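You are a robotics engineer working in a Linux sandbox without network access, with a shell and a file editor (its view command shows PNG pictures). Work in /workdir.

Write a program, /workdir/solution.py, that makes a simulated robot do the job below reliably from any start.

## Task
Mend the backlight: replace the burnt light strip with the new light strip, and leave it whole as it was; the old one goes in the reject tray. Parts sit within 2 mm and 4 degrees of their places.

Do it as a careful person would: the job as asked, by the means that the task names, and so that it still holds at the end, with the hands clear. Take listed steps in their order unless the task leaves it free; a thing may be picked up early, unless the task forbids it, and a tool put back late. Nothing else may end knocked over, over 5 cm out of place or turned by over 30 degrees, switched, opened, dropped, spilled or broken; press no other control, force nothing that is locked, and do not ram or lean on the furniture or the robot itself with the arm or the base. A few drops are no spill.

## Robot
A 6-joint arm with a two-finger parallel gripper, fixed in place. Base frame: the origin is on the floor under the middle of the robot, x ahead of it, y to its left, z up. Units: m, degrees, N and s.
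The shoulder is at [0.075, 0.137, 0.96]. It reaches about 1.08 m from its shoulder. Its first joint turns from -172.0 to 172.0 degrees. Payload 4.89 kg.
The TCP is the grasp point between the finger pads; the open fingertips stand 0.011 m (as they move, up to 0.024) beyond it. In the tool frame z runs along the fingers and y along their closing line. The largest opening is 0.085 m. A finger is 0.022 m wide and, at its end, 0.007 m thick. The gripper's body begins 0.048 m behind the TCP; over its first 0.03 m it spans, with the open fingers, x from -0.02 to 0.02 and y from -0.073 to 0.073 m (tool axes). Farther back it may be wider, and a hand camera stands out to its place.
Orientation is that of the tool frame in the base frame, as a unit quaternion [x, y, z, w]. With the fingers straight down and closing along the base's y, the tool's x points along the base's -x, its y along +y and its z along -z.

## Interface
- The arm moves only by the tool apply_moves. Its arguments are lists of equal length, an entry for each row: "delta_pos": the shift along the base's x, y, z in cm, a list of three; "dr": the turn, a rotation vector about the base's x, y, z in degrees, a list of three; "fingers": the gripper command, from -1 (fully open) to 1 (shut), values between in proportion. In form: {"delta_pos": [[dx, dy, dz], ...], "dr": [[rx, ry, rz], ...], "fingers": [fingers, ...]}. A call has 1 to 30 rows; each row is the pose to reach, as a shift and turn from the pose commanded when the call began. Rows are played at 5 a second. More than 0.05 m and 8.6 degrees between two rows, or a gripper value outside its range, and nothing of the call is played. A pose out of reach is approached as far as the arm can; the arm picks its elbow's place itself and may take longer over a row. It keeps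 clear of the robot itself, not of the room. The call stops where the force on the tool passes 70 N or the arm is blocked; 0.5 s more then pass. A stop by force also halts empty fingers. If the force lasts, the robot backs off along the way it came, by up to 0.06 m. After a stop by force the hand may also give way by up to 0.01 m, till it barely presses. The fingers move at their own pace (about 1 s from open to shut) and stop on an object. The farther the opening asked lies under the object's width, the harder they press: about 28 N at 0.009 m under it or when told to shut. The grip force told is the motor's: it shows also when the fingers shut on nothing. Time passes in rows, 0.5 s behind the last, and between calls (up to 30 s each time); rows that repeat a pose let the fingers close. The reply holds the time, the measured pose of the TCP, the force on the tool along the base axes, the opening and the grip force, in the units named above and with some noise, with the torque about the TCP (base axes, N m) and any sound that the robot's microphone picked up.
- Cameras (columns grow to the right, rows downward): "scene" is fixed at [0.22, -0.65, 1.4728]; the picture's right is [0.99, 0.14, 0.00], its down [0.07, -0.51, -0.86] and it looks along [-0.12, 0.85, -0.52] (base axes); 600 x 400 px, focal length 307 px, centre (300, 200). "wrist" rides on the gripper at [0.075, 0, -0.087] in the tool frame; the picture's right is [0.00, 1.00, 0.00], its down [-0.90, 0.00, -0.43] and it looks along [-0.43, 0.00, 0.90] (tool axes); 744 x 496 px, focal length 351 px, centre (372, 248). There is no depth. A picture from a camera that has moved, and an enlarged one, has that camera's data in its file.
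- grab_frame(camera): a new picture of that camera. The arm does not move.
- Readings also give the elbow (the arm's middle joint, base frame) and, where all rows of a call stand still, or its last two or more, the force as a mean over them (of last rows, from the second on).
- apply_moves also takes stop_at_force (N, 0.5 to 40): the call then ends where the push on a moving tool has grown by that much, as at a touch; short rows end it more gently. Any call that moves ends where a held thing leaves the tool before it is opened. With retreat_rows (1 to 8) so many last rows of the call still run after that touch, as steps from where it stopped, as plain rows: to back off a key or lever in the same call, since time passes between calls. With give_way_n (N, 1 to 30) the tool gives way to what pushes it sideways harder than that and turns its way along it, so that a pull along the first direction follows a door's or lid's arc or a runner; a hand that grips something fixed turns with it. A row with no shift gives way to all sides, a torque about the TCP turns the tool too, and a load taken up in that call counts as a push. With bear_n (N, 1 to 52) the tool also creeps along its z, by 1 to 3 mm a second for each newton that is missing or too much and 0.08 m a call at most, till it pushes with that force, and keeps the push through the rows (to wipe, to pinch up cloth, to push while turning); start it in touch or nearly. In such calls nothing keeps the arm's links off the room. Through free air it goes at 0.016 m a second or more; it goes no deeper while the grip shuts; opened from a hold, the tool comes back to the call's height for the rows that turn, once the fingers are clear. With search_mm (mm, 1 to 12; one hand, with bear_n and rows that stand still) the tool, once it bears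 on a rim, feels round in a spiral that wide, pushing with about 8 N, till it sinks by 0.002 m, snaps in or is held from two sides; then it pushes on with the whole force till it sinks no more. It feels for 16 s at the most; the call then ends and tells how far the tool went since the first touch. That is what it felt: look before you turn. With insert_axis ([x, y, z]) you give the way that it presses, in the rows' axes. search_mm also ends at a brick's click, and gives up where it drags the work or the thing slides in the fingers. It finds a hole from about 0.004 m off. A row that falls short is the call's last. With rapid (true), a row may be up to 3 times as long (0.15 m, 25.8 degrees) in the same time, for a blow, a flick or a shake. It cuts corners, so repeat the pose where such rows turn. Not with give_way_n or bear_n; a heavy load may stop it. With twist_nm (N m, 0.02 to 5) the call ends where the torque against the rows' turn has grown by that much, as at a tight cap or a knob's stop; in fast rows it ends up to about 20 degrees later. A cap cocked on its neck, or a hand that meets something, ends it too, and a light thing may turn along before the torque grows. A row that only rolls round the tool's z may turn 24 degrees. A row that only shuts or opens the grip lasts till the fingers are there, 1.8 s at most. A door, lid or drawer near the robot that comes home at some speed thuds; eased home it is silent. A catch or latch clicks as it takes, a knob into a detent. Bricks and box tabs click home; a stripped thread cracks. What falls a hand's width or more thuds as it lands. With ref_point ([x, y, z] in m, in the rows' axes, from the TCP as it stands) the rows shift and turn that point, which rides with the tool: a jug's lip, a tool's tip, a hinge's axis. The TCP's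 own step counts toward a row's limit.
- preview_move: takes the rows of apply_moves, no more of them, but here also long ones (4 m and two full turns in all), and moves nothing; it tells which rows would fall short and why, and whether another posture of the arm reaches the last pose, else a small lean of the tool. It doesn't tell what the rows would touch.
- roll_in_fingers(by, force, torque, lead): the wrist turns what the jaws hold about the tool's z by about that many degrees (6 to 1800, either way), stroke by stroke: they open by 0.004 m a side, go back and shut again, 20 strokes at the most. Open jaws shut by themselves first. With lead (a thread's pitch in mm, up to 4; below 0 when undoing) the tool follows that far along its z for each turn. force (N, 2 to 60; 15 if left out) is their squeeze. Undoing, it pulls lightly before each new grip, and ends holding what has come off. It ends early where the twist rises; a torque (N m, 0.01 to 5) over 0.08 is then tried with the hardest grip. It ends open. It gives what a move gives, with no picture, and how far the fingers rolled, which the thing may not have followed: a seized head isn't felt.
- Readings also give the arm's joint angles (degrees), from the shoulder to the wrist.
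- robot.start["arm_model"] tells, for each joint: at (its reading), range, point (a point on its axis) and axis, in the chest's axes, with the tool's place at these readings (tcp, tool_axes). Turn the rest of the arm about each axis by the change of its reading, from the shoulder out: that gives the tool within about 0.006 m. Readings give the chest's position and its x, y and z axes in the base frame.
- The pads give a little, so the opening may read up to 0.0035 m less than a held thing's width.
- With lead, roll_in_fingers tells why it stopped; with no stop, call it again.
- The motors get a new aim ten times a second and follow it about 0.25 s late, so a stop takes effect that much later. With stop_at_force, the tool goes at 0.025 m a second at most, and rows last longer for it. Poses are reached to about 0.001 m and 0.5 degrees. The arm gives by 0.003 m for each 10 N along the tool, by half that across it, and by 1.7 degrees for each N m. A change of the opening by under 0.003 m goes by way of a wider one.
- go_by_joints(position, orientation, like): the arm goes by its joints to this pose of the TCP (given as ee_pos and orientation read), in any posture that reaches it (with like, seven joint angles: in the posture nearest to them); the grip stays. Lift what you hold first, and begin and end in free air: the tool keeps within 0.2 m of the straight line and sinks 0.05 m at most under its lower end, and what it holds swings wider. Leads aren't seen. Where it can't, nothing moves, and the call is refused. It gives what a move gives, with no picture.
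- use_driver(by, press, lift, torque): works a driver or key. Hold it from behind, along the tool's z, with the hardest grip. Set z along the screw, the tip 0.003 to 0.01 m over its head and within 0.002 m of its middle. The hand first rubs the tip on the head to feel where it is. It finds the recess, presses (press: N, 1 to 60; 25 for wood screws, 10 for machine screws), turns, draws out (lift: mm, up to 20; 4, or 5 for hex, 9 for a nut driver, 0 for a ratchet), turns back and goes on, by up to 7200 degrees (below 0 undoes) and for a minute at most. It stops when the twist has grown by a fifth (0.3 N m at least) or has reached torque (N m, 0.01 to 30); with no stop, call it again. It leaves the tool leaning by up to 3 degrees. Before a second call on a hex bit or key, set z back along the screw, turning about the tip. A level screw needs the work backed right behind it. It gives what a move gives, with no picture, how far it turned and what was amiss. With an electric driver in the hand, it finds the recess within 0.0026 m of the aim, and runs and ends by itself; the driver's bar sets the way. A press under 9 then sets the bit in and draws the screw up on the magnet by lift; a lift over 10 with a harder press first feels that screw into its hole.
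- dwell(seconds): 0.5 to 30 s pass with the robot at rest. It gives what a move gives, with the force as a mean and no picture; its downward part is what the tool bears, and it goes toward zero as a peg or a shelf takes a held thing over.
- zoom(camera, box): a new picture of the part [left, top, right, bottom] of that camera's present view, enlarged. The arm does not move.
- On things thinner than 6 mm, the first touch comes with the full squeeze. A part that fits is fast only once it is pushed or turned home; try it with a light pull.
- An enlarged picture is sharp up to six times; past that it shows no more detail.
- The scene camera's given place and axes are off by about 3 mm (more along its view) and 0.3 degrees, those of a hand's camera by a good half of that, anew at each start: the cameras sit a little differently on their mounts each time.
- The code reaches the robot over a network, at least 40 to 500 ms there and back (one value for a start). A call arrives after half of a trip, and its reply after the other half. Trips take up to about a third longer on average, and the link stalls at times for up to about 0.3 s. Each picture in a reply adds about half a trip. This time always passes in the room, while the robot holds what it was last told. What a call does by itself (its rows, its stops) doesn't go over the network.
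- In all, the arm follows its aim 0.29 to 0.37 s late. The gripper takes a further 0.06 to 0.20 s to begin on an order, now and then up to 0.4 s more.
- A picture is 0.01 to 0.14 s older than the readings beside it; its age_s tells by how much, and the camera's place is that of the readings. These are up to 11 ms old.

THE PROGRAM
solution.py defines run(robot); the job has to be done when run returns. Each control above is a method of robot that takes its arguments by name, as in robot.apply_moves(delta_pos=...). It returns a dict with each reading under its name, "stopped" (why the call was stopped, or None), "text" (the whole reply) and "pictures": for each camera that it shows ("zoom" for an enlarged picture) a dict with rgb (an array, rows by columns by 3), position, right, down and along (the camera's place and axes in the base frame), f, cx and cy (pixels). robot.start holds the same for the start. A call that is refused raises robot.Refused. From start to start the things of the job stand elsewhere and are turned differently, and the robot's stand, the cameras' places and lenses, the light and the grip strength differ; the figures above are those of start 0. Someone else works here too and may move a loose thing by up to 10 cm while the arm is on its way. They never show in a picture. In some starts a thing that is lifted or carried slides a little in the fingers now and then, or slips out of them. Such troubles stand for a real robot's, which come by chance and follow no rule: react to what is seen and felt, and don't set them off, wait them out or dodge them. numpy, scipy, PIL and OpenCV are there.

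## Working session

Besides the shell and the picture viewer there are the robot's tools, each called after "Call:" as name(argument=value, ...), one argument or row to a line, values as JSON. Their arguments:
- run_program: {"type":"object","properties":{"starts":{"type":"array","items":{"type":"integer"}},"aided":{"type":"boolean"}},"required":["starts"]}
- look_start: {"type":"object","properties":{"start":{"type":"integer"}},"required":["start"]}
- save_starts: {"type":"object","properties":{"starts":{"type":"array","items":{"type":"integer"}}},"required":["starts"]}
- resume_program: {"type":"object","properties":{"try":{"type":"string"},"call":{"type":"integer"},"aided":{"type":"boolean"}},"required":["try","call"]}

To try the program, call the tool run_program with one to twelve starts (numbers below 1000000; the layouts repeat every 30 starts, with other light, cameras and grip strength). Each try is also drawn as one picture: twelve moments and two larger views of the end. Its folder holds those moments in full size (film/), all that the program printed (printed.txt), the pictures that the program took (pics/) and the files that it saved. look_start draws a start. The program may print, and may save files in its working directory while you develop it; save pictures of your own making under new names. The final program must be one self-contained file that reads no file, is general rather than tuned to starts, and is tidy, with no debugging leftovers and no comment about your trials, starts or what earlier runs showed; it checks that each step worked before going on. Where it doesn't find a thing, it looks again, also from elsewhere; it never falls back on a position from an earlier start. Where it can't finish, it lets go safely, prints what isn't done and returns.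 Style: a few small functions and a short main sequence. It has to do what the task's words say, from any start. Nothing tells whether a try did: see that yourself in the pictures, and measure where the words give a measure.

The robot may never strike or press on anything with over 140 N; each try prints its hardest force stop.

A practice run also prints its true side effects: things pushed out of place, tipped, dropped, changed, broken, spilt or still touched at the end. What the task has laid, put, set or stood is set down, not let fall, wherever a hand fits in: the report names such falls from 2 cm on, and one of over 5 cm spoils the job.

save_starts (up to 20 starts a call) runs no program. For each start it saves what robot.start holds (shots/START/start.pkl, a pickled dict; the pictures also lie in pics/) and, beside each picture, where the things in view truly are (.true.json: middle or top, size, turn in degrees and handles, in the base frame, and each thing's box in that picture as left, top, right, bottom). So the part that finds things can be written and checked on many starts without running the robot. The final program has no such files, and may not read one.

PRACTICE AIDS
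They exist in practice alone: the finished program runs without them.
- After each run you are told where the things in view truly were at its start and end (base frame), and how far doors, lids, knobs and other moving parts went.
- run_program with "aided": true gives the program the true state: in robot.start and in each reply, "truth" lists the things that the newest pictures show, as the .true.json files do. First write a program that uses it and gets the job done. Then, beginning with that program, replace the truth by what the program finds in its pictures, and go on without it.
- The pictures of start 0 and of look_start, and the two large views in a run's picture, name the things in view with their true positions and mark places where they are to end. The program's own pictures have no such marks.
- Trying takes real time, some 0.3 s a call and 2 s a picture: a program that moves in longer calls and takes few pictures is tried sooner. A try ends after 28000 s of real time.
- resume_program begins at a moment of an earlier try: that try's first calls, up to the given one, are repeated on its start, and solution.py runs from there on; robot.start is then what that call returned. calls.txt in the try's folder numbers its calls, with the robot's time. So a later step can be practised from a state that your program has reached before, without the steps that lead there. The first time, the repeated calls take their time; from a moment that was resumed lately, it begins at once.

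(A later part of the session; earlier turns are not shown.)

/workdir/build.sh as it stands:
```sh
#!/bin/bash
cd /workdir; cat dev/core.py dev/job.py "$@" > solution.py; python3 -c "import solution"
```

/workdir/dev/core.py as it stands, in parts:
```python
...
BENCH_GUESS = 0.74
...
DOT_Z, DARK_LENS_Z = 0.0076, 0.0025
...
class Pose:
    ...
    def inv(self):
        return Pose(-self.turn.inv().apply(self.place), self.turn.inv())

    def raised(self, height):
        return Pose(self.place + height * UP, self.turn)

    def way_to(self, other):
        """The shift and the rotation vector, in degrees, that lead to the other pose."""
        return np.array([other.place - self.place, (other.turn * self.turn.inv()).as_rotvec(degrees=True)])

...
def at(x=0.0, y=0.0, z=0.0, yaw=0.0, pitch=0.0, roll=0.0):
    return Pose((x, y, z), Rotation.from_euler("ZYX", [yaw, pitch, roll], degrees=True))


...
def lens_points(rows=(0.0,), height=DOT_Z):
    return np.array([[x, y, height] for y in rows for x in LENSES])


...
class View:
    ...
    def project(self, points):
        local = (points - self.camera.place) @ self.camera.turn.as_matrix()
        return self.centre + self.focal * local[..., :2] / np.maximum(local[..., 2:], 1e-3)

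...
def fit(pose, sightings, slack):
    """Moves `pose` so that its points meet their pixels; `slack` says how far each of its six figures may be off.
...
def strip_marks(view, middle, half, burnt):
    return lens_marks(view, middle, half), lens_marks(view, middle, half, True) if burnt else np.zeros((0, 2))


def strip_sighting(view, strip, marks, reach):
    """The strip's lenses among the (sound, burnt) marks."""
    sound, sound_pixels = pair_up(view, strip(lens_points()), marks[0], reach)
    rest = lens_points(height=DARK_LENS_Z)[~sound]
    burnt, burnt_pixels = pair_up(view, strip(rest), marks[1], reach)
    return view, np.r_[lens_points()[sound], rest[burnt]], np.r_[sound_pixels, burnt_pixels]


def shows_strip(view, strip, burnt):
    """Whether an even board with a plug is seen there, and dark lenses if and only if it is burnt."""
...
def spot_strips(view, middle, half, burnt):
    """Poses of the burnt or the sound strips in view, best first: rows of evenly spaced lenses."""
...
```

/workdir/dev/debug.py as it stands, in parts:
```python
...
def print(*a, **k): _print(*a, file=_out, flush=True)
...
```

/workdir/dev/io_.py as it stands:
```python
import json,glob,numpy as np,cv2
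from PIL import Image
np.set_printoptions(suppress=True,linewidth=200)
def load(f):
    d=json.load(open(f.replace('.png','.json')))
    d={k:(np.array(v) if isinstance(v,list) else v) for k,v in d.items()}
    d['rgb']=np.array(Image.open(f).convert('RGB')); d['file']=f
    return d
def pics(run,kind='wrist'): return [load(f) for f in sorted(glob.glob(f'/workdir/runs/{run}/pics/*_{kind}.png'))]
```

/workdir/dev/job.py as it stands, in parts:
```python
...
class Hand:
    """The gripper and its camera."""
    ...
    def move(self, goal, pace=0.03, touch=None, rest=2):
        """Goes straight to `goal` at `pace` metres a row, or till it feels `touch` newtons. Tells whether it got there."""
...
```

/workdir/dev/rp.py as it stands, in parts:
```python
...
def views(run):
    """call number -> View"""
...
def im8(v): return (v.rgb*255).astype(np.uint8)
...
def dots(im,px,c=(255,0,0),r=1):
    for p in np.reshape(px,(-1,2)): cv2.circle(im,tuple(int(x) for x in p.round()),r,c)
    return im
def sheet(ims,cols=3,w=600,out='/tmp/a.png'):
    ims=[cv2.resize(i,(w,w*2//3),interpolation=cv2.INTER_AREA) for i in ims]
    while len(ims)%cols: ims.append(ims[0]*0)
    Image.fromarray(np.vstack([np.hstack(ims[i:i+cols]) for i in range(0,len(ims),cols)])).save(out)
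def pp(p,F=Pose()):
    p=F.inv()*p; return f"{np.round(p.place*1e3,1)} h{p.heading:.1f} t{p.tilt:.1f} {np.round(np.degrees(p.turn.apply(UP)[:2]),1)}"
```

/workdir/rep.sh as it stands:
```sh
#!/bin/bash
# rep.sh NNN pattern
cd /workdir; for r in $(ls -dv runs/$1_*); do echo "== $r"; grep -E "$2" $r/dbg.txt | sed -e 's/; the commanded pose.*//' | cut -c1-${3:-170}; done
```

Call:
run_program(
  starts=[25,26,27,28,29,30,31,32,33,34,35,36],
  aided=true,
)

```text
start 25: the program ran to its end; ended at 482 s after 267 calls; force stops 0; side effects: none; picture: runs/021_start25/film.png
truly, at the start (base frame, m): light strip middle [0.477, 0.619, 0.779], turned -45.0 degrees; new light strip middle [0.339, 0.842, 0.757], turned 45.0 degrees; light strip middle [0.562, 0.704, 0.779], turned -45.0 degrees; support pin middle [0.419, 0.677, 0.783], turned -45.0 degrees; support pin middle [0.461, 0.72, 0.783], turned -45.0 degrees; support pin middle [0.504, 0.762, 0.783], turned -45.0 degrees; burnt light strip middle [0.52, 0.661, 0.779], turned -45.0 degrees; reject tray top [0.737, 0.437, 0.744], turned -59.0 degrees
truly, at the end (base frame, m): light strip middle [0.477, 0.619, 0.779], turned -45.0 degrees; new light strip middle [0.52, 0.661, 0.779], turned -45.0 degrees; light strip middle [0.562, 0.704, 0.779], turned -45.0 degrees; support pin middle [0.419, 0.677, 0.783], turned -45.0 degrees; support pin middle [0.536, 0.561, 0.783], turned -45.0 degrees; support pin middle [0.461, 0.72, 0.782], turned -45.0 degrees; support pin middle [0.578, 0.603, 0.782], turned -44.0 degrees; support pin middle [0.504, 0.762, 0.783], turned -45.0 degrees; support pin middle [0.62, 0.645, 0.783], turned -45.0 degrees; burnt light strip middle [0.738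, 0.44, 0.749], turned 31.0 degrees; reject tray top [0.737, 0.437, 0.744], turned -59.0 degrees; backlight panel middle [0.52, 0.661, 0.769], turned -45.0 degrees; leaflet middle [0.672, 0.838, 0.883], turned -44.0 degrees; reject tray middle [0.737, 0.437, 0.753], turned -59.0 degrees; green loom middle [0.824, 0.357, 0.743]; green plug middle [0.906, 0.44, 0.745], turned -45.0 degrees

start 26: the program ran to its end; ended at 429 s after 267 calls; force stops 0; side effects: none; picture: runs/021_start26/film.png
truly, at the start (base frame, m): light strip middle [0.513, 0.371, 0.779], turned -45.0 degrees; new light strip middle [0.375, 0.594, 0.757], turned 45.0 degrees; light strip middle [0.598, 0.456, 0.779], turned -45.0 degrees; support pin middle [0.454, 0.43, 0.783], turned -45.0 degrees; support pin middle [0.571, 0.313, 0.783], turned -45.0 degrees; support pin middle [0.497, 0.472, 0.783], turned -45.0 degrees; support pin middle [0.613, 0.355, 0.783], turned -45.0 degrees; support pin middle [0.539, 0.514, 0.783], turned -45.0 degrees; support pin middle [0.656, 0.398, 0.783], turned -45.0 degrees; burnt light strip middle [0.555, 0.414, 0.779], turned -45.0 degrees; reject tray top [0.766, 0.233, 0.744], turned -44.0 degrees; backlight panel middle [0.555, 0.414, 0.769], turned -45.0 degrees; leaflet middle [0.696, 0.604, 0.883], turned -46.0 degrees
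truly, at the end (base frame, m): light strip middle [0.513, 0.371, 0.779], turned -45.0 degrees; new light strip middle [0.556, 0.414, 0.779], turned -45.0 degrees; light strip middle [0.598, 0.456, 0.779], turned -45.0 degrees; support pin middle [0.454, 0.43, 0.783], turned -45.0 degrees; support pin middle [0.571, 0.313, 0.783], turned -45.0 degrees; support pin middle [0.497, 0.472, 0.782], turned -45.0 degrees; support pin middle [0.613, 0.355, 0.782], turned -45.0 degrees; support pin middle [0.539, 0.514, 0.783], turned -45.0 degrees; support pin middle [0.656, 0.398, 0.783], turned -45.0 degrees; burnt light strip middle [0.767, 0.234, 0.749], turned 47.0 degrees; reject tray top [0.766, 0.233, 0.744], turned -44.0 degrees; backlight panel middle [0.555, 0.414, 0.769], turned -45.0 degrees; leaflet middle [0.696, 0.604, 0.883], turned -46.0 degrees; reject tray middle [0.766, 0.233, 0.753], turned -44.0 degrees; green loom middle [0.859, 0.109, 0.743]; green plug middle [0.942, 0.192, 0.745], turned -45.0 degrees

start 27: the program ran to its end; ended at 455 s after 267 calls; force stops 0; side effects: none; picture: runs/021_start27/film.png
truly, at the start (base frame, m): light strip middle [0.477, 0.477, 0.779], turned -45.0 degrees; new light strip middle [0.339, 0.7, 0.757], turned 45.0 degrees; light strip middle [0.562, 0.562, 0.779], turned -45.0 degrees; burnt light strip middle [0.52, 0.52, 0.779], turned -45.0 degrees; reject tray top [0.749, 0.309, 0.744], turned -59.0 degrees; green plug middle [0.741, 0.133, 0.745], turned -45.0 degrees; yellow plug middle [0.773, 0.101, 0.745], turned -45.0 degrees; red plug middle [0.805, 0.069, 0.745], turned -45.0 degrees; green loom middle [0.824, 0.216, 0.743]; yellow loom middle [0.856, 0.184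, 0.743]; red loom middle [0.887, 0.152, 0.743]; reject tray middle [0.749, 0.309, 0.753], turned -59.0 degrees
truly, at the end (base frame, m): light strip middle [0.477, 0.477, 0.779], turned -45.0 degrees; new light strip middle [0.519, 0.519, 0.779], turned -45.0 degrees; light strip middle [0.562, 0.562, 0.779], turned -45.0 degrees; support pin middle [0.419, 0.535, 0.783], turned -45.0 degrees; support pin middle [0.535, 0.419, 0.783], turned -45.0 degrees; support pin middle [0.461, 0.578, 0.782], turned -43.0 degrees; support pin middle [0.578, 0.461, 0.782], turned -19.0 degrees; support pin middle [0.504, 0.62, 0.783], turned -45.0 degrees; support pin middle [0.62, 0.503, 0.783], turned -45.0 degrees; burnt light strip middle [0.749, 0.31, 0.749], turned 31.0 degrees; reject tray top [0.749, 0.308, 0.744], turned -59.0 degrees; backlight panel middle [0.519, 0.519, 0.769], turned -45.0 degrees; leaflet middle [0.685, 0.685, 0.883], turned -45.0 degrees; reject tray middle [0.749, 0.308, 0.753], turned -59.0 degrees; green loom middle [0.824, 0.216, 0.743]; green plug middle [0.741, 0.133, 0.745], turned -45.0 degrees

start 28: the program ran to its end; ended at 509 s after 265 calls; force stops 0; side effects: none; picture: runs/021_start28/film.png
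truly, at the start (base frame, m): light strip middle [0.513, 0.513, 0.779], turned -45.0 degrees; new light strip middle [0.375, 0.735, 0.757], turned 45.0 degrees; light strip middle [0.598, 0.598, 0.779], turned -45.0 degrees; support pin middle [0.454, 0.571, 0.783], turned -45.0 degrees; support pin middle [0.571, 0.454, 0.783], turned -45.0 degrees; support pin middle [0.497, 0.613, 0.783], turned -45.0 degrees; support pin middle [0.613, 0.497, 0.783], turned -45.0 degrees; support pin middle [0.539, 0.656, 0.783], turned -45.0 degrees; burnt light strip middle [0.555, 0.555, 0.779], turned -45.0 degrees; reject tray top [0.779, 0.342, 0.744], turned -36.0 degrees; backlight panel middle [0.555, 0.555, 0.769], turned -45.0 degrees
truly, at the end (base frame, m): light strip middle [0.513, 0.513, 0.779], turned -45.0 degrees; new light strip middle [0.555, 0.555, 0.779], turned -45.0 degrees; light strip middle [0.598, 0.598, 0.779], turned -45.0 degrees; support pin middle [0.454, 0.571, 0.783], turned -45.0 degrees; support pin middle [0.571, 0.454, 0.783], turned -45.0 degrees; support pin middle [0.497, 0.614, 0.782], turned -59.0 degrees; support pin middle [0.614, 0.497, 0.782], turned -46.0 degrees; support pin middle [0.539, 0.656, 0.783], turned -45.0 degrees; support pin middle [0.656, 0.539, 0.783], turned -45.0 degrees; burnt light strip middle [0.779, 0.345, 0.749], turned 54.0 degrees; reject tray top [0.779, 0.342, 0.744], turned -36.0 degrees; backlight panel middle [0.555, 0.555, 0.769], turned -45.0 degrees; leaflet middle [0.72, 0.72, 0.883], turned -45.0 degrees; reject tray middle [0.779, 0.342, 0.753], turned -36.0 degrees; green loom middle [0.859, 0.251, 0.743]; green plug middle [0.776, 0.168, 0.745], turned -45.0 degrees

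start 29: the program ran to its end; ended at 564 s after 297 calls; force stops 0; side effects: none; picture: runs/021_start29/film.png
truly, at the start (base frame, m): light strip middle [0.583, 0.513, 0.779], turned -45.0 degrees; new light strip middle [0.445, 0.735, 0.757], turned 45.0 degrees; light strip middle [0.668, 0.598, 0.779], turned -45.0 degrees; support pin middle [0.642, 0.454, 0.783], turned -45.0 degrees; support pin middle [0.684, 0.497, 0.783], turned -45.0 degrees; support pin middle [0.727, 0.539, 0.783], turned -45.0 degrees; burnt light strip middle [0.626, 0.555, 0.779], turned -45.0 degrees; reject tray top [0.834, 0.335, 0.744], turned -53.0 degrees
truly, at the end (base frame, m): light strip middle [0.583, 0.513, 0.779], turned -45.0 degrees; new light strip middle [0.626, 0.555, 0.779], turned -45.0 degrees; light strip middle [0.668, 0.598, 0.779], turned -45.0 degrees; support pin middle [0.525, 0.571, 0.783], turned -45.0 degrees; support pin middle [0.642, 0.454, 0.783], turned -45.0 degrees; support pin middle [0.568, 0.614, 0.782], turned -44.0 degrees; support pin middle [0.684, 0.497, 0.782], turned -20.0 degrees; support pin middle [0.61, 0.656, 0.783], turned -45.0 degrees; support pin middle [0.727, 0.539, 0.783], turned -45.0 degrees; burnt light strip middle [0.833, 0.337, 0.749], turned 37.0 degrees; reject tray top [0.833, 0.335, 0.744], turned -53.0 degrees; backlight panel middle [0.626, 0.555, 0.769], turned -45.0 degrees; leaflet middle [0.774, 0.723, 0.883], turned -43.0 degrees; reject tray middle [0.833, 0.335, 0.753], turned -53.0 degrees; green loom middle [0.93, 0.251, 0.743]; green plug middle [1.013, 0.334, 0.745], turned -45.0 degrees

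start 30: the program ran to its end; ended at 514 s after 271 calls; force stops 0; side effects: none; picture: runs/021_start30/film.png
truly, at the start (base frame, m): light strip middle [0.477, 0.548, 0.779], turned -45.0 degrees; new light strip middle [0.339, 0.771, 0.757], turned 45.0 degrees; light strip middle [0.562, 0.633, 0.779], turned -45.0 degrees; support pin middle [0.419, 0.606, 0.783], turned -45.0 degrees; support pin middle [0.536, 0.49, 0.783], turned -45.0 degrees; support pin middle [0.461, 0.649, 0.783], turned -45.0 degrees; support pin middle [0.578, 0.532, 0.783], turned -45.0 degrees; support pin middle [0.504, 0.691, 0.783], turned -45.0 degrees; burnt light strip middle [0.52, 0.59, 0.779], turned -45.0 degrees; reject tray top [0.753, 0.399, 0.744], turned -44.0 degrees; backlight panel middle [0.52, 0.59, 0.769], turned -45.0 degrees
truly, at the end (base frame, m): light strip middle [0.477, 0.548, 0.779], turned -45.0 degrees; new light strip middle [0.52, 0.591, 0.779], turned -45.0 degrees; light strip middle [0.562, 0.633, 0.779], turned -45.0 degrees; support pin middle [0.419, 0.606, 0.783], turned -45.0 degrees; support pin middle [0.536, 0.49, 0.783], turned -45.0 degrees; support pin middle [0.461, 0.649, 0.782], turned -45.0 degrees; support pin middle [0.578, 0.532, 0.782], turned -45.0 degrees; support pin middle [0.504, 0.691, 0.783], turned -45.0 degrees; support pin middle [0.62, 0.575, 0.783], turned -45.0 degrees; burnt light strip middle [0.754, 0.401, 0.749], turned 46.0 degrees; reject tray top [0.753, 0.399, 0.744], turned -44.0 degrees; backlight panel middle [0.52, 0.59, 0.769], turned -45.0 degrees; leaflet middle [0.678, 0.757, 0.883], turned -45.0 degrees; reject tray middle [0.753, 0.399, 0.753], turned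 -44.0 degrees; green loom middle [0.824, 0.286, 0.743]; green plug middle [0.907, 0.369, 0.745], turned -45.0 degrees

start 31: the program ran to its end; ended at 504 s after 283 calls; force stops 0; side effects: none; picture: runs/021_start31/film.png
truly, at the start (base frame, m): light strip middle [0.513, 0.513, 0.779], turned -45.0 degrees; new light strip middle [0.375, 0.735, 0.757], turned 45.0 degrees; light strip middle [0.598, 0.598, 0.779], turned -45.0 degrees; support pin middle [0.454, 0.571, 0.783], turned -45.0 degrees; support pin middle [0.571, 0.454, 0.783], turned -45.0 degrees; support pin middle [0.497, 0.613, 0.783], turned -45.0 degrees; support pin middle [0.539, 0.656, 0.783], turned -45.0 degrees; burnt light strip middle [0.555, 0.555, 0.779], turned -45.0 degrees; reject tray top [0.784, 0.35, 0.744], turned -42.0 degrees
truly, at the end (base frame, m): light strip middle [0.514, 0.515, 0.779], turned -46.0 degrees; new light strip middle [0.375, 0.735, 0.757], turned 45.0 degrees; light strip middle [0.6, 0.599, 0.779], turned -46.0 degrees; support pin middle [0.685, 0.4, 0.796], turned -5.0 degrees; support pin middle [0.658, 0.54, 0.783], turned -46.0 degrees; burnt light strip middle [0.603, 0.408, 0.793], turned -5.0 degrees; reject tray top [0.784, 0.35, 0.744], turned -42.0 degrees; reject tray middle [0.784, 0.35, 0.753], turned -42.0 degrees; backlight panel middle [0.557, 0.557, 0.769], turned -46.0 degrees; green loom middle [0.859, 0.251, 0.743]; green plug middle [0.776, 0.168, 0.745], turned -45.0 degrees; green plug middle [0.942, 0.334, 0.745], turned -45.0 degrees; yellow loom middle [0.891, 0.219, 0.743]; yellow plug middle [0.808, 0.136, 0.745], turned -45.0 degrees; yellow plug middle [0.974, 0.302, 0.745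], turned -45.0 degrees; red loom middle [0.923, 0.187, 0.743]

start 32: the program ran to its end; ended at 435 s after 272 calls; force stops 0; side effects: none; picture: runs/021_start32/film.png
truly, at the start (base frame, m): light strip middle [0.477, 0.477, 0.779], turned -45.0 degrees; new light strip middle [0.339, 0.7, 0.757], turned 45.0 degrees; light strip middle [0.562, 0.562, 0.779], turned -45.0 degrees; support pin middle [0.419, 0.536, 0.783], turned -45.0 degrees; support pin middle [0.536, 0.419, 0.783], turned -45.0 degrees; support pin middle [0.461, 0.578, 0.783], turned -45.0 degrees; support pin middle [0.578, 0.461, 0.783], turned -45.0 degrees; support pin middle [0.504, 0.621, 0.783], turned -45.0 degrees; support pin middle [0.62, 0.504, 0.783], turned -45.0 degrees; burnt light strip middle [0.52, 0.52, 0.779], turned -45.0 degrees; reject tray top [0.734, 0.323, 0.744], turned -42.0 degrees; backlight panel middle [0.52, 0.52, 0.769], turned -45.0 degrees; reject tray middle [0.734, 0.323, 0.753], turned -42.0 degrees; leaflet middle [0.662, 0.698, 0.883], turned -46.0 degrees
truly, at the end (base frame, m): light strip middle [0.477, 0.477, 0.779], turned -45.0 degrees; new light strip middle [0.519, 0.52, 0.779], turned -45.0 degrees; light strip middle [0.562, 0.562, 0.779], turned -45.0 degrees; support pin middle [0.419, 0.536, 0.783], turned -45.0 degrees; support pin middle [0.536, 0.419, 0.783], turned -45.0 degrees; support pin middle [0.461, 0.578, 0.782], turned -45.0 degrees; support pin middle [0.578, 0.461, 0.782], turned -46.0 degrees; support pin middle [0.504, 0.621, 0.783], turned -45.0 degrees; support pin middle [0.62, 0.504, 0.783], turned -45.0 degrees; burnt light strip middle [0.734, 0.327, 0.749], turned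 48.0 degrees; reject tray top [0.734, 0.323, 0.744], turned -42.0 degrees; backlight panel middle [0.52, 0.52, 0.769], turned -45.0 degrees; leaflet middle [0.662, 0.698, 0.883], turned -46.0 degrees; reject tray middle [0.734, 0.323, 0.753], turned -42.0 degrees; green loom middle [0.824, 0.216, 0.743]; green plug middle [0.906, 0.299, 0.745], turned -45.0 degrees

start 33: the program ran to its end; ended at 463 s after 277 calls; force stops 0; side effects: none; picture: runs/021_start33/film.png
truly, at the start (base frame, m): light strip middle [0.477, 0.336, 0.779], turned -45.0 degrees; new light strip middle [0.339, 0.559, 0.757], turned 45.0 degrees; light strip middle [0.562, 0.421, 0.779], turned -45.0 degrees; support pin middle [0.419, 0.394, 0.783], turned -45.0 degrees; support pin middle [0.536, 0.278, 0.783], turned -45.0 degrees; support pin middle [0.461, 0.437, 0.783], turned -45.0 degrees; support pin middle [0.578, 0.32, 0.783], turned -45.0 degrees; support pin middle [0.504, 0.479, 0.783], turned -45.0 degrees; support pin middle [0.62, 0.363, 0.783], turned -45.0 degrees; burnt light strip middle [0.52, 0.378, 0.779], turned -45.0 degrees; reject tray top [0.772, 0.184, 0.744], turned -58.0 degrees; green plug middle [0.741, -0.008, 0.745], turned -45.0 degrees; reject tray middle [0.772, 0.184, 0.753], turned -58.0 degrees; backlight panel middle [0.52, 0.378, 0.769], turned -45.0 degrees; yellow plug middle [0.773, -0.04, 0.745], turned -45.0 degrees; green loom middle [0.824, 0.074, 0.743]
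truly, at the end (base frame, m): light strip middle [0.477, 0.336, 0.779], turned -45.0 degrees; new light strip middle [0.52, 0.378, 0.779], turned -45.0 degrees; light strip middle [0.562, 0.421, 0.779], turned -45.0 degrees; support pin middle [0.419, 0.394, 0.783], turned -45.0 degrees; support pin middle [0.536, 0.278, 0.783], turned -45.0 degrees; support pin middle [0.461, 0.437, 0.782], turned -45.0 degrees; support pin middle [0.578, 0.32, 0.782], turned -46.0 degrees; support pin middle [0.504, 0.479, 0.783], turned -45.0 degrees; support pin middle [0.621, 0.363, 0.783], turned -45.0 degrees; burnt light strip middle [0.772, 0.185, 0.749], turned 32.0 degrees; reject tray top [0.772, 0.184, 0.744], turned -58.0 degrees; backlight panel middle [0.52, 0.378, 0.769], turned -45.0 degrees; leaflet middle [0.685, 0.544, 0.883], turned -45.0 degrees; reject tray middle [0.772, 0.184, 0.753], turned -58.0 degrees; green loom middle [0.824, 0.074, 0.743]; green plug middle [0.906, 0.157, 0.745], turned -45.0 degrees

start 34: the program ran to its end; ended at 465 s after 267 calls; force stops 0; side effects: none; picture: runs/021_start34/film.png
truly, at the start (base frame, m): light strip middle [0.442, 0.442, 0.779], turned -45.0 degrees; new light strip middle [0.304, 0.665, 0.757], turned 45.0 degrees; light strip middle [0.527, 0.527, 0.779], turned -45.0 degrees; support pin middle [0.5, 0.384, 0.783], turned -45.0 degrees; support pin middle [0.543, 0.426, 0.783], turned -45.0 degrees; burnt light strip middle [0.484, 0.484, 0.779], turned -45.0 degrees; reject tray top [0.754, 0.313, 0.744], turned -59.0 degrees; green plug middle [0.706, 0.098, 0.745], turned -45.0 degrees; yellow plug middle [0.737, 0.066, 0.745], turned -45.0 degrees; red plug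 middle [0.769, 0.034, 0.745], turned -45.0 degrees; green loom middle [0.789, 0.18, 0.743]; yellow loom middle [0.82, 0.149, 0.743]; reject tray middle [0.754, 0.313, 0.753], turned -59.0 degrees; red loom middle [0.852, 0.117, 0.743]; green plug middle [0.871, 0.263, 0.745], turned -45.0 degrees
truly, at the end (base frame, m): light strip middle [0.442, 0.442, 0.779], turned -45.0 degrees; new light strip middle [0.484, 0.485, 0.779], turned -45.0 degrees; light strip middle [0.527, 0.527, 0.779], turned -45.0 degrees; support pin middle [0.384, 0.5, 0.783], turned -45.0 degrees; support pin middle [0.5, 0.384, 0.783], turned -45.0 degrees; support pin middle [0.426, 0.543, 0.782], turned -45.0 degrees; support pin middle [0.543, 0.426, 0.782], turned -45.0 degrees; support pin middle [0.468, 0.585, 0.783], turned -45.0 degrees; support pin middle [0.585, 0.469, 0.783], turned -45.0 degrees; burnt light strip middle [0.753, 0.315, 0.749], turned 30.0 degrees; reject tray top [0.754, 0.313, 0.744], turned -59.0 degrees; backlight panel middle [0.484, 0.485, 0.769], turned -45.0 degrees; leaflet middle [0.63, 0.665, 0.883], turned -46.0 degrees; reject tray middle [0.754, 0.313, 0.753], turned -59.0 degrees; green loom middle [0.789, 0.18, 0.743]; green plug middle [0.871, 0.263, 0.745], turned -45.0 degrees

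start 35: the program ran to its end; ended at 482 s after 265 calls; force stops 0; side effects: none; picture: runs/021_start35/film.png
truly, at the start (base frame, m): light strip middle [0.477, 0.407, 0.779], turned -45.0 degrees; new light strip middle [0.339, 0.629, 0.757], turned 45.0 degrees; light strip middle [0.562, 0.491, 0.779], turned -45.0 degrees; support pin middle [0.419, 0.465, 0.783], turned -45.0 degrees; support pin middle [0.461, 0.507, 0.783], turned -45.0 degrees; support pin middle [0.578, 0.391, 0.783], turned -45.0 degrees; support pin middle [0.504, 0.55, 0.783], turned -45.0 degrees; support pin middle [0.62, 0.433, 0.783], turned -45.0 degrees; burnt light strip middle [0.52, 0.449, 0.779], turned -45.0 degrees; reject tray top [0.74, 0.244, 0.744], turned -42.0 degrees
truly, at the end (base frame, m): light strip middle [0.477, 0.407, 0.779], turned -45.0 degrees; new light strip middle [0.52, 0.449, 0.779], turned -45.0 degrees; light strip middle [0.562, 0.491, 0.779], turned -45.0 degrees; support pin middle [0.419, 0.465, 0.783], turned -45.0 degrees; support pin middle [0.536, 0.348, 0.783], turned -45.0 degrees; support pin middle [0.461, 0.507, 0.782], turned -44.0 degrees; support pin middle [0.578, 0.391, 0.782], turned -45.0 degrees; support pin middle [0.504, 0.55, 0.783], turned -45.0 degrees; support pin middle [0.621, 0.433, 0.783], turned -45.0 degrees; burnt light strip middle [0.741, 0.245, 0.749], turned 48.0 degrees; reject tray top [0.74, 0.244, 0.744], turned -42.0 degrees; backlight panel middle [0.52, 0.449, 0.769], turned -45.0 degrees; leaflet middle [0.685, 0.614, 0.883], turned -45.0 degrees; reject tray middle [0.74, 0.244, 0.753], turned -42.0 degrees; green loom middle [0.824, 0.145, 0.743]; green plug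 middle [0.907, 0.228, 0.745], turned -45.0 degrees

start 36: the program ran to its end; ended at 471 s after 270 calls; force stops 0; side effects: none; picture: runs/021_start36/film.png
truly, at the start (base frame, m): light strip middle [0.548, 0.477, 0.779], turned -45.0 degrees; new light strip middle [0.41, 0.7, 0.757], turned 45.0 degrees; light strip middle [0.633, 0.562, 0.779], turned -45.0 degrees; support pin middle [0.49, 0.536, 0.783], turned -45.0 degrees; support pin middle [0.606, 0.419, 0.783], turned -45.0 degrees; support pin middle [0.649, 0.462, 0.783], turned -45.0 degrees; support pin middle [0.691, 0.504, 0.783], turned -45.0 degrees; burnt light strip middle [0.59, 0.52, 0.779], turned -45.0 degrees; reject tray top [0.835, 0.353, 0.744], turned -44.0 degrees; backlight panel middle [0.59, 0.52, 0.769], turned -45.0 degrees
truly, at the end (base frame, m): light strip middle [0.548, 0.477, 0.779], turned -45.0 degrees; new light strip middle [0.59, 0.52, 0.779], turned -45.0 degrees; light strip middle [0.633, 0.562, 0.779], turned -45.0 degrees; support pin middle [0.49, 0.536, 0.783], turned -45.0 degrees; support pin middle [0.606, 0.419, 0.783], turned -45.0 degrees; support pin middle [0.532, 0.578, 0.782], turned -45.0 degrees; support pin middle [0.649, 0.462, 0.782], turned -46.0 degrees; support pin middle [0.574, 0.621, 0.783], turned -45.0 degrees; support pin middle [0.691, 0.504, 0.783], turned -45.0 degrees; burnt light strip middle [0.835, 0.353, 0.749], turned 46.0 degrees; reject tray top [0.835, 0.353, 0.744], turned -44.0 degrees; backlight panel middle [0.59, 0.52, 0.769], turned -45.0 degrees; leaflet middle [0.756, 0.688, 0.883], turned -46.0 degrees; reject tray middle [0.835, 0.353, 0.753], turned -44.0 degrees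; green loom middle [0.895, 0.216, 0.743]; green plug middle [0.977, 0.299, 0.745], turned -45.0 degrees
```

```bash
cd /workdir; ./rep.sh 021 "TROUBLE|Stopped|left the" 150; grep -v "follow_panel" runs/021_start31/dbg.txt | cut -c1-170 | sed -n 1,40p;  grep -E "pin|force" runs/021_start29/dbg.txt | cut -c1-150 | sed -n 7,40p
```

```text
== runs/021_start25
== runs/021_start26
== runs/021_start27
== runs/021_start28
== runs/021_start29
== runs/021_start30
== runs/021_start31
#87-91 measure_strip TROUBLE the views of the strip do not agree TRUE new(254.6,-0.0,-19.5)h90t0 bur(-137.9,70.1,16.5)h40t0
#94-99 measure_strip TROUBLE the views of the strip do not agree TRUE new(254.6,-0.0,-19.5)h90t0 bur(-137.9,70.1,16.5)h40t0
#104-108 measure_strip TROUBLE the views of the strip do not agree TRUE new(254.6,-0.0,-19.5)h90t0 bur(-137.9,70.1,16.5)h40t0
#113-115 measure_strip TROUBLE the strip is not where it was expected TRUE new(254.6,-0.0,-19.5)h90t0 bur(-137.9,70.1,16.5)h40t0
#118-122 measure_strip TROUBLE the views of the strip do not agree TRUE new(254.6,-0.0,-19.5)h90t0 bur(-137.9,70.1,16.5)h40t0
#84-122 take_out_burnt_strip TROUBLE the burnt strip was not found
#128-132 measure_strip TROUBLE the views of the strip do not agree TRUE new(254.6,-0.0,-19.5)h90t0 bur(-137.9,70.1,16.5)h40t0
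#135-140 measure_strip TROUBLE the views of the strip do not agree TRUE new(254.6,-0.0,-19.5)h90t0 bur(-137.9,70.1,16.5)h40t0
#145-149 measure_strip TROUBLE the views of the strip do not agree TRUE new(254.6,-0.0,-19.5)h90t0 bur(-137.9,70.1,16.5)h40t0
#154-156 measure_strip TROUBLE the strip is not where it was expected TRUE new(254.6,-0.0,-19.5)h90t0 bur(-137.9,70.1,16.5)h40t0
#159-163 measure_strip TROUBLE the views of the strip do not agree TRUE new(254.6,-0.0,-19.5)h90t0 bur(-137.9,70.1,16.5)h40t0
#125-163 take_out_burnt_strip TROUBLE the burnt strip was not found
#169-173 measure_strip TROUBLE the views of the strip do not agree TRUE new(254.6,-0.0,-19.5)h90t0 bur(-137.9,70.1,16.5)h40t0
#176-181 measure_strip TROUBLE the views of the strip do not agree TRUE new(254.6,-0.0,-19.5)h90t0 bur(-137.9,70.1,16.5)h40t0
#186-190 measure_strip TROUBLE the views of the strip do not agree TRUE new(254.6,-0.0,-19.5)h90t0 bur(-137.9,70.1,16.5)h40t0
#195-197 measure_strip TROUBLE the strip is not where it was expected TRUE new(254.6,-0.0,-19.5)h90t0 bur(-137.9,70.1,16.5)h40t0
#200-204 measure_strip TROUBLE the views of the strip do not agree TRUE new(254.6,-0.0,-19.5)h90t0 bur(-137.9,70.1,16.5)h40t0
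#166-204 take_out_burnt_strip TROUBLE the burnt strip was not found
#210-214 measure_strip TROUBLE the views of the strip do not agree TRUE new(254.6,-0.0,-19.5)h90t0 bur(-137.9,70.1,16.5)h40t0
#217-222 measure_strip TROUBLE the views of the strip do not agree TRUE new(254.6,-0.0,-19.5)h90t0 bur(-137.9,70.1,16.5)h40t0
#227-231 measure_strip TROUBLE the views of the strip do not agree TRUE new(254.6,-0.0,-19.5)h90t0 bur(-137.9,70.1,16.5)h40t0
#238-242 measure_strip TROUBLE the views of the strip do not agree TRUE new(254.6,-0.0,-19.5)h90t0 bur(-137.9,70.1,16.5)h40t0
#207-242 take_out_burnt_strip TROUBLE the burnt strip was not found
#248-252 measure_strip TROUBLE the views of the strip do not agree TRUE new(254.6,-0.0,-19.5)h90t0 bur(-137.9,70.1,16.5)h40t0
#255-260 measure_strip TROUBLE the views of the strip do not agree TRUE new(254.6,-0.0,-19.5)h90t0 bur(-137.9,70.1,16.5)h40t0
#265-269 measure_strip TROUBLE the views of the strip do not agree TRUE new(254.6,-0.0,-19.5)h90t0 bur(-137.9,70.1,16.5)h40t0
#274-276 measure_strip TROUBLE the strip is not where it was expected TRUE new(254.6,-0.0,-19.5)h90t0 bur(-137.9,70.1,16.5)h40t0
#279-283 measure_strip TROUBLE the views of the strip do not agree TRUE new(254.6,-0.0,-19.5)h90t0 bur(-137.9,70.1,16.5)h40t0
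#245-283 take_out_burnt_strip TROUBLE the burnt strip was not found
Stopped: no success in 6 tries. Not done: take the burnt strip out; lay the new strip in; press the first pin in; press the second pin in; put the bur
== runs/021_start32
== runs/021_start33
== runs/021_start34
== runs/021_start35
== runs/021_start36
panel (555.0,555.0,776.5)h135.0t0.0 mount (74.0,-0.1,-84.1) (89.98,0.15,-25.44)
#5-16 measure_panel (0.0,0.0,0.0)h0.0t0.0  TRUE bac(0.0,0.0,-7.5)h-0t0
#22-26 measure_strip (0.6,-0.6,-0.3)h-0.2t0.3  TRUE new(254.6,-0.0,-19.5)h90t0 bur(0.0,0.0,2.5)h-0t0
#26-31 measure_pin (82.7,-0.1,0.9)h0.0t0.7  TRUE sup(82.0,0.0,6.5)h-0t0 sup(-82.0,0.1,6.5)h-0t0
  #37 58s (82.1,-0.8,39.4) F (-0.4,0.6,0.4) w 0.0087 pop 
#41-46 measure_pin (82.6,0.0,5.1)h0.0t1.1  TRUE sup(82.0,0.0,11.5)h-1t1 sup(-82.0,0.1,6.5)h-0t0
#46-52 measure_pin (-82.3,-0.1,0.9)h0.0t0.4  TRUE sup(82.0,0.0,11.5)h-1t1 sup(-82.0,0.1,6.5)h-0t0
  #58 91s (-82.1,-0.6,39.3) F (-0.1,-0.9,0.1) w 0.0089 pop 
#62-67 measure_pin (-82.3,0.1,5.2)h0.0t1.4  TRUE sup(82.0,0.0,11.5)h-1t1 sup(-82.0,0.1,11.5)h-0t1
  #78 127s (-136.7,70.4,36.5) F (-0.2,-0.2,0.5) w 0.0162   the force on 
#19-81 take_out_burnt_strip  
#87-91 measure_strip TROUBLE the views of the strip do not agree TRUE new(254.6,-0.0,-19.5)h90t0 bur(-137.9,70.1,16.5)h40t0
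#94-99 measure_strip TROUBLE the views of the strip do not agree TRUE new(254.6,-0.0,-19.5)h90t0 bur(-137.9,70.1,16.5)h40t0
#104-108 measure_strip TROUBLE the views of the strip do not agree TRUE new(254.6,-0.0,-19.5)h90t0 bur(-137.9,70.1,16.5)h40t0
#113-115 measure_strip TROUBLE the strip is not where it was expected TRUE new(254.6,-0.0,-19.5)h90t0 bur(-137.9,70.1,16.5)h40t0
#118-122 measure_strip TROUBLE the views of the strip do not agree TRUE new(254.6,-0.0,-19.5)h90t0 bur(-137.9,70.1,16.5)h40t0
#84-122 take_out_burnt_strip TROUBLE the burnt strip was not found
Looking again: the burnt strip was not found.
#128-132 measure_strip TROUBLE the views of the strip do not agree TRUE new(254.6,-0.0,-19.5)h90t0 bur(-137.9,70.1,16.5)h40t0
#135-140 measure_strip TROUBLE the views of the strip do not agree TRUE new(254.6,-0.0,-19.5)h90t0 bur(-137.9,70.1,16.5)h40t0
#145-149 measure_strip TROUBLE the views of the strip do not agree TRUE new(254.6,-0.0,-19.5)h90t0 bur(-137.9,70.1,16.5)h40t0
#154-156 measure_strip TROUBLE the strip is not where it was expected TRUE new(254.6,-0.0,-19.5)h90t0 bur(-137.9,70.1,16.5)h40t0
#159-163 measure_strip TROUBLE the views of the strip do not agree TRUE new(254.6,-0.0,-19.5)h90t0 bur(-137.9,70.1,16.5)h40t0
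#125-163 take_out_burnt_strip TROUBLE the burnt strip was not found
Looking again: the burnt strip was not found.
#169-173 measure_strip TROUBLE the views of the strip do not agree TRUE new(254.6,-0.0,-19.5)h90t0 bur(-137.9,70.1,16.5)h40t0
#176-181 measure_strip TROUBLE the views of the strip do not agree TRUE new(254.6,-0.0,-19.5)h90t0 bur(-137.9,70.1,16.5)h40t0
#186-190 measure_strip TROUBLE the views of the strip do not agree TRUE new(254.6,-0.0,-19.5)h90t0 bur(-137.9,70.1,16.5)h40t0
#195-197 measure_strip TROUBLE the strip is not where it was expected TRUE new(254.6,-0.0,-19.5)h90t0 bur(-137.9,70.1,16.5)h40t0
#200-204 measure_strip TROUBLE the views of the strip do not agree TRUE new(254.6,-0.0,-19.5)h90t0 bur(-137.9,70.1,16.5)h40t0
#166-204 take_out_burnt_strip TROUBLE the burnt strip was not found
Looking again: the burnt strip was not found.
#210-214 measure_strip TROUBLE the views of the strip do not agree TRUE new(254.6,-0.0,-19.5)h90t0 bur(-137.9,70.1,16.5)h40t0
#217-222 measure_strip TROUBLE the views of the strip do not agree TRUE new(254.6,-0.0,-19.5)h90t0 bur(-137.9,70.1,16.5)h40t0
#227-231 measure_strip TROUBLE the views of the strip do not agree TRUE new(254.6,-0.0,-19.5)h90t0 bur(-137.9,70.1,16.5)h40t0
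#238-242 measure_strip TROUBLE the views of the strip do not agree TRUE new(254.6,-0.0,-19.5)h90t0 bur(-137.9,70.1,16.5)h40t0
#207-242 take_out_burnt_strip TROUBLE the burnt strip was not found
Looking again: the burnt strip was not found.
#248-252 measure_strip TROUBLE the views of the strip do not agree TRUE new(254.6,-0.0,-19.5)h90t0 bur(-137.9,70.1,16.5)h40t0
#255-260 measure_strip TROUBLE the views of the strip do not agree TRUE new(254.6,-0.0,-19.5)h90t0 bur(-137.9,70.1,16.5)h40t0
#128-133 measure_pin   TRUE sup(-196.1,12.3,19.6)h45t0
#140-145 measure_pin (-79.2,128.2,13.8)h44.7t0.9  TRUE sup(-79.2,128.8,19.6)h45t0 sup(-196.1,12.3,19.6)h45t0
#156-157 held_pin was (0.6,0.0,27.3) is (0.6,0.0,24.9) (0.0,2.6,0.0) TRUE [('(-0.3,0.1,20.9)', 0)]
  #166 309s (80.8,-0.4,33.5) F (1.0,-1.1,0.0) w 0.0087   the force on 
  #167 313s (81.1,-0.4,27.5) F (0.8,0.9,1.0) w 0.0087 snap  the force on 
#173-178 measure_pin (82.1,-0.2,0.1)h-0.1t3.1(-3.1,-0.5)  TRUE sup(81.8,-0.2,6.6)h1t3 sup(-196.8,11.6,19.6)h45t0
#188-189 held_pin was (-0.5,0.0,26.5) is (-0.5,0.0,26.7) (0.0,-2.6,0.0) TRUE [('(-0.1,-0.2,19.8)', 3)]
  #192 359s (84.1,-0.0,32.9) F (1.0,-0.3,-0.5) w 0.0088   the force on 
#199-204 measure_pin (82.4,-0.5,0.8)h-0.0t0.9  TRUE sup(83.2,-0.2,5.6)h1t0 sup(-196.8,11.6,19.6)h45t0
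#207-212 measure_pin   TRUE sup(83.2,-0.2,5.6)h1t0 sup(-196.8,11.6,19.6)h45t0
#219-224 measure_pin (-196.5,11.6,14.3)h44.8t0.7  TRUE sup(-196.8,11.6,19.6)h45t0
#234-235 held_pin was (0.1,0.0,27.1) is (0.1,-0.0,27.3) (0.0,0.9,0.0) TRUE [('(0.1,-0.5,21.8)', 0)]
  #240 451s (-83.0,0.3,32.6) F (0.2,0.2,0.4) w 0.0088   the force on 
#247-252 measure_pin (-82.6,-0.0,0.4)h0.0t1.0  TRUE sup(82.5,-0.9,5.6)h1t0 sup(-82.3,0.1,5.6)h25t0
  #277 529s (-300.9,7.9,-8.2) F (-0.2,0.4,0.6) w 0.0158   the force on 
```

```bash
cd /workdir && cat > /tmp/t.py <<'E'
exec(open('/workdir/dev/rp.py').read())
V=views('021_start31'); F=V.frame
for e in V.log[66:82]: print(e['n'],e['name'][:5],np.round(F.inv()(e['ee_pos'])*1e3,1),np.round(F.inv()(e['aim'])*1e3,1),e['force'],e['width'],e['heard'],(e['stopped'] or '')[:30], round((F.inv()*Pose(e['ee_pos'],Rotation.from_quat(e['orientation']))).heading,1))
v=V[87]; s=spot_strips(v,F([0,.07,0]),0.32,True)[0]; print(pp(s,F)); ims=[]; S=[]
for n in (89,91):
    v=V[n]; m=strip_marks(v,s([0,0,DOT_Z]),0.14,True); g=strip_sighting(v,s,m,0.012); S.append(g)
    s,mi=fit(s,S,[0.02,0.02,0.02,10,5,0]); print(pp(s,F),mi.round(1),shows_strip(S[0][0],s,True))
    ims.append(dots(dots(dots(im8(v),m[0],(0,255,0),4),m[1],(255,0,0),5),v.project(s(lens_points(height=DARK_LENS_Z))),(0,100,255),9))
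sheet(ims,2,744)
E
python3 /tmp/t.py; grep follow runs/021_start31/dbg.txt | head -3
```

```text
67 zoom [-81.5  -0.5  57.8] [-82.8  -0.2  57.5] [0.8, -0.2, 0.3] 0.0295 None  -5.6
68 apply [-81.7  -0.6  85.3] [-82.8  -0.2  57.5] [0.3, 0.0, 0.4] 0.027 None  -5.6
69 apply [ 0.7 -0.1 86.5] [-82.8  -0.2  84.8] [-0.5, 0.4, 0.4] 0.027 None  -5.6
70 apply [ 1.3 -1.4 48.2] [ 0.7 -0.6 84.8] [-0.4, -0.7, -0.7] 0.027 None  -5.6
71 apply [ 1.2 -1.4 48.2] [ 0.7 -0.6 47.4] [-0.2, -0.1, 0.5] 0.027 None  -5.6
72 apply [ 0.1 -0.9 23.8] [ 0.7 -0.6 47.4] [-0.4, 0.7, 0.2] 0.027 None  -5.6
73 apply [ 1.2 -1.4 17.7] [ 0.7 -0.6 23.4] [0.8, -0.4, -0.2] 0.027 None  -5.6
74 apply [ 0.7 -0.4 17.7] [ 0.7 -0.6 17.4] [-2.6, -1.0, 0.3] 0.0177 None  -4.2
75 apply [ 0.1 -1.4 30.7] [ 0.7 -0.6 17.4] [-0.7, -0.1, 0.0] 0.0162 None  -5.6
76 apply [ 1.3 -1.3 50.2] [ 0.7 -0.6 29.4] [-0.1, 0.2, -0.8] 0.0162 None  -5.6
77 apply [-137.1   70.2   49.4] [ 0.7 -0.6 49. ] [0.0, 0.1, -1.4] 0.0162 None  39.6
78 apply [-136.7   70.4   36.5] [-136.3   70.8   49. ] [-0.2, -0.2, 0.5] 0.0162 None stopped in row 4: the force on 39.5
79 apply [-136.7   70.4   36.5] [-136.3   70.8   36.5] [0.1, 0.3, -0.9] 0.0275 None  39.5
80 apply [-136.6   70.7   48.8] [-136.3   70.8   36.5] [-0.1, -0.6, -0.3] 0.0275 None  39.5
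81 apply [-135.6   70.7   84.7] [-136.3   70.8   48.5] [0.2, 0.6, 0.3] 0.0275 None  39.5
82 apply [-135.1   71.7  133.5] [-136.3   70.8   84.8] [0.8, -0.7, 0.6] 0.0854 None  39.5
[-136.9   69.5   12.6] h39.7 t0.8 [0.6 0.5]
[-137.2   70.    13. ] h39.7 t0.7 [0.5 0.4] [ 0.2  0.5  0.6 10.4  0.8  0.2  0.4  0.7  0.1  0.3] True
[-137.2   69.8   12.9] h39.8 t0.6 [0.4 0.4] [ 0.6  1.7  0.9  9.4  0.1  1.1  1.2  1.4  0.4  0.2  0.4  0.6 10.9  1.2  3.7  0.7  0.7  1. ] True
#16-19 follow_panel (-0.3,-0.2,0.0)h0.0t0.0  TRUE bac(0.0,0.0,-7.5)h-0t0
#81-84 follow_panel (-0.1,-3.2,0.0)h-0.9t0.0  TRUE bac(0.0,-2.8,-7.5)h-1t0
#122-125 follow_panel (0.0,-2.7,0.0)h-0.9t0.0  TRUE bac(0.0,-2.8,-7.5)h-1t0
```

View /tmp/a.png

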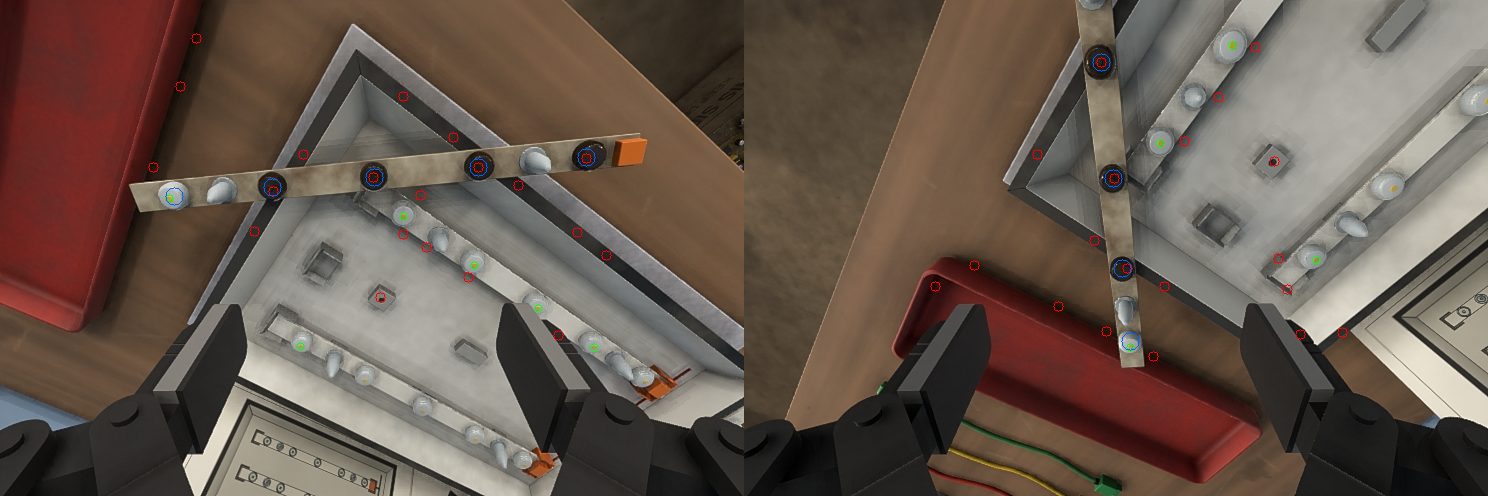

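```bash
cd /workdir && cat > /tmp/t.py <<'E'
exec(open('/workdir/dev/rp.py').read())
V=views('021_start31'); F=V.frame
for e in V.log[0:32]: 
    if e['name'][0]=='a': print(e['n'],np.round(F.inv()(e['ee_pos'])*1e3,1),np.round(F.inv()(V.log[e['n']]['aim'])*1e3,1),(e['stopped'] or '')[:30], np.round((F.inv()*Pose(e['ee_pos'],Rotation.from_quat(e['orientation']))*at(roll=180)).turn.as_euler('ZYX',degrees=True),1), e['joint angles'])
for r in sorted(glob.glob('/workdir/runs/02[01]_*')):
    V=views(r.split('/')[-1]); F=V.frame
    e=[e for e in V.log if e['heard']=='pop'][0]; e2=V.log[-1]
    print(r[-7:],*[np.round((F.inv()*Pose(e['ee_pos'],Rotation.from_quat(e['orientation']))*at(roll=180)).turn.as_euler('ZYX',degrees=True),1) for e in (e,e2)], max(abs(e['joint angles'][-1]) for e in V.log))
E
python3 /tmp/t.py; sed -n 1,16p runs/021_start31/calls.txt | cut -c1-250
```

```text
1 [275.2 434.1 312.8] [275.1 434.5 313.5]  [45.  15.1 -0.1] [81.5, -8.1, 0.0, 107.2, 101.5, 104.9, 81.2]
3 [275.2 433.7 313.3] [275.1 434.5 313.5]  [89.2 15.1 -0.1] [77.9, -14.2, 0.0, 114.6, 113.1, 98.3, 32.8]
6 [ 54.4 -20.5 124.6] [ 55.5 -19.4 125.3]  [85.2  2.5 26.4] [50.3, 46.6, 0.0, 62.8, 106.7, 116.4, 11.2]
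8 [79.6 -1.3 97.1] [80.5 -0.7 96.5]  [174.4   0.2   1.3] [44.1, 41.4, 0.0, 73.6, 116.3, 89.9, -85.4]
10 [ 81.   -0.8 123.8] [ 80.5  -0.7 123.4]  [174.4   0.2   1.3] [44.2, 39.8, 0.0, 72.1, 113.3, 89.9, -85.3]
11 [-55.2 -20.9 124. ] [-55.9 -20.8 123.4]  [ 85.   -2.2 -23.4] [26.9, 43.4, 0.0, 66.5, 102.2, 67.8, -14.2]
13 [-102.8   -0.6   96.6] [-102.1   -0.2   95.3]  [-5.4  0.1  1.5] [30.1, 41.6, 0.0, 72.4, 112.6, 90.4, 80.5]
15 [37.3  0.6 96.1] [39.8  0.9 96. ]  [-5.4  0.1  1.5] [40.8, 41.7, 0.0, 72.3, 112.5, 90.1, 91.2]
17 [ 39.7   2.2 134. ] [ 39.8   0.9 133. ]  [-5.4  0.1  1.5] [41.0, 39.5, 0.0, 70.3, 108.3, 90.1, 91.3]
18 [ -0.7 -21.2 133.3] [ -0. -20. 133.]  [84.2 -0.2  1.5] [38.5, 41.7, 0.0, 66.9, 108.5, 91.5, -0.8]
20 [ -2.  -19.7 213. ] [ -0. -20. 213.]  [84.2  0.1  1.5] [38.4, 38.6, 0.0, 60.4, 99.0, 91.5, -0.9]
21 [ -1.7  68.4 212.7] [ -0.3  69.8 213. ]  [84.2  0.1  1.5] [37.6, 26.1, 0.0, 80.4, 106.5, 91.5, -1.7]
23 [  0.9 -28.9 103.6] [  0.4 -27.5 104.1]  [84.2  0.1  1.5] [38.7, 44.2, 0.0, 67.0, 111.3, 91.5, -0.6]
25 [-27.1  -0.7 102.8] [-26.9  -0.4 103. ]  [-5.9  0.2  1.4] [35.9, 40.9, 0.0, 72.8, 112.3, 90.3, 86.9]
27 [ 8.3 -0.5 84.3] [ 7.2 -0.2 84.8]  [-5.6  0.2  1.4] [38.6, 42.2, 0.0, 73.3, 114.1, 90.3, 89.2]
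28 [ 8.6 -0.6 57.5] [ 7.2 -0.2 57.5]  [-5.6  0.2  1.4] [38.6, 44.0, 0.0, 74.6, 117.0, 90.3, 89.2]
30 [82.9 -1.  58.1] [82.2 -0.2 57.5]  [-5.6  0.2  1.4] [44.4, 45.1, 0.0, 72.4, 116.0, 90.1, 95.0]
32 [83.  -1.  59.1] [82.7 -0.1 58.1]  [-5.6  0.2  1.4] [44.4, 45.0, 0.0, 72.4, 115.9, 90.1, 95.0]
_start2 [ 0.3  0.1 -0. ] [93.  -0.2  0.1] 102.8
start24 [-0.   0.   0.1] [101.3  -0.    0.3] 100.9
_start7 [-0.1 -0.2 -0.2] [-0.2 -0.1  0. ] 100.3
_start9 [-0.1  0.  -0. ] [87.4  0.5 -0.3] 101.8
start25 [-0.1  0.1  0.2] [90.2 -0.   0.1] 97.7
start26 [-0.1 -0.1 -0.1] [90.4  0.2  0.4] 100.1
start27 [-0.3  0.   0.1] [90.2 -0.1 -0.3] 106.6
start28 [-0.1  0.1 -0. ] [90.4  0.2  0.1] 90.9
start29 [0.2 0.  0.1] [90.  -0.   0.1] 94.3
start30 [-0.1  0.   0.1] [89.6  0.2  0.3] 93.4
start31 [-5.6  0.2  1.4] [34.1  0.3  1.5] 108.2
start32 [-0.2 -0.1 -0.1] [90.3  0.  -0.1] 91.3
start33 [-0.2 -0.1  0.1] [90.3  0.3 -0.5] 101.1
start34 [-0.2  0.   0. ] [89.9  0.4 -0.6] 106.2
start35 [-0.1 -0.3 -0. ] [90.2  0.1  0. ] 95.4
start36 [-0.   0.1 -0. ] [89.8  0.   0. ] 94.4
1 1.5 s apply_moves
2 1.5 s grab_frame
3 3.7 s apply_moves
4 3.8 s grab_frame
5 3.9 s zoom
6 8.7 s apply_moves
7 8.8 s grab_frame
8 12.3 s apply_moves
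9 12.4 s grab_frame
10 13.4 s apply_moves
11 16.9 s apply_moves
12 16.9 s grab_frame
13 20.5 s apply_moves
14 20.6 s grab_frame
15 22.7 s apply_moves
16 22.8 s grab_frame
```

```bash
cd /workdir && cat > dev/x3.py <<'E'


def run(robot):
    hand = Hand(robot)
    start = hand.aim.raised(max(0, BENCH_GUESS + 0.35 - hand.aim.place[2]))
    for turn in (0, 50, 0):
        hand.move(start * at(yaw=-turn, pitch=-15))
        print(turn, hand.aim.way_to(hand.pose).round(4).tolist(), hand.reply['text'][:700] if turn else '', list(hand.reply) if turn else '')
E
./build.sh dev/x3.py
```

```text
(no output)
```

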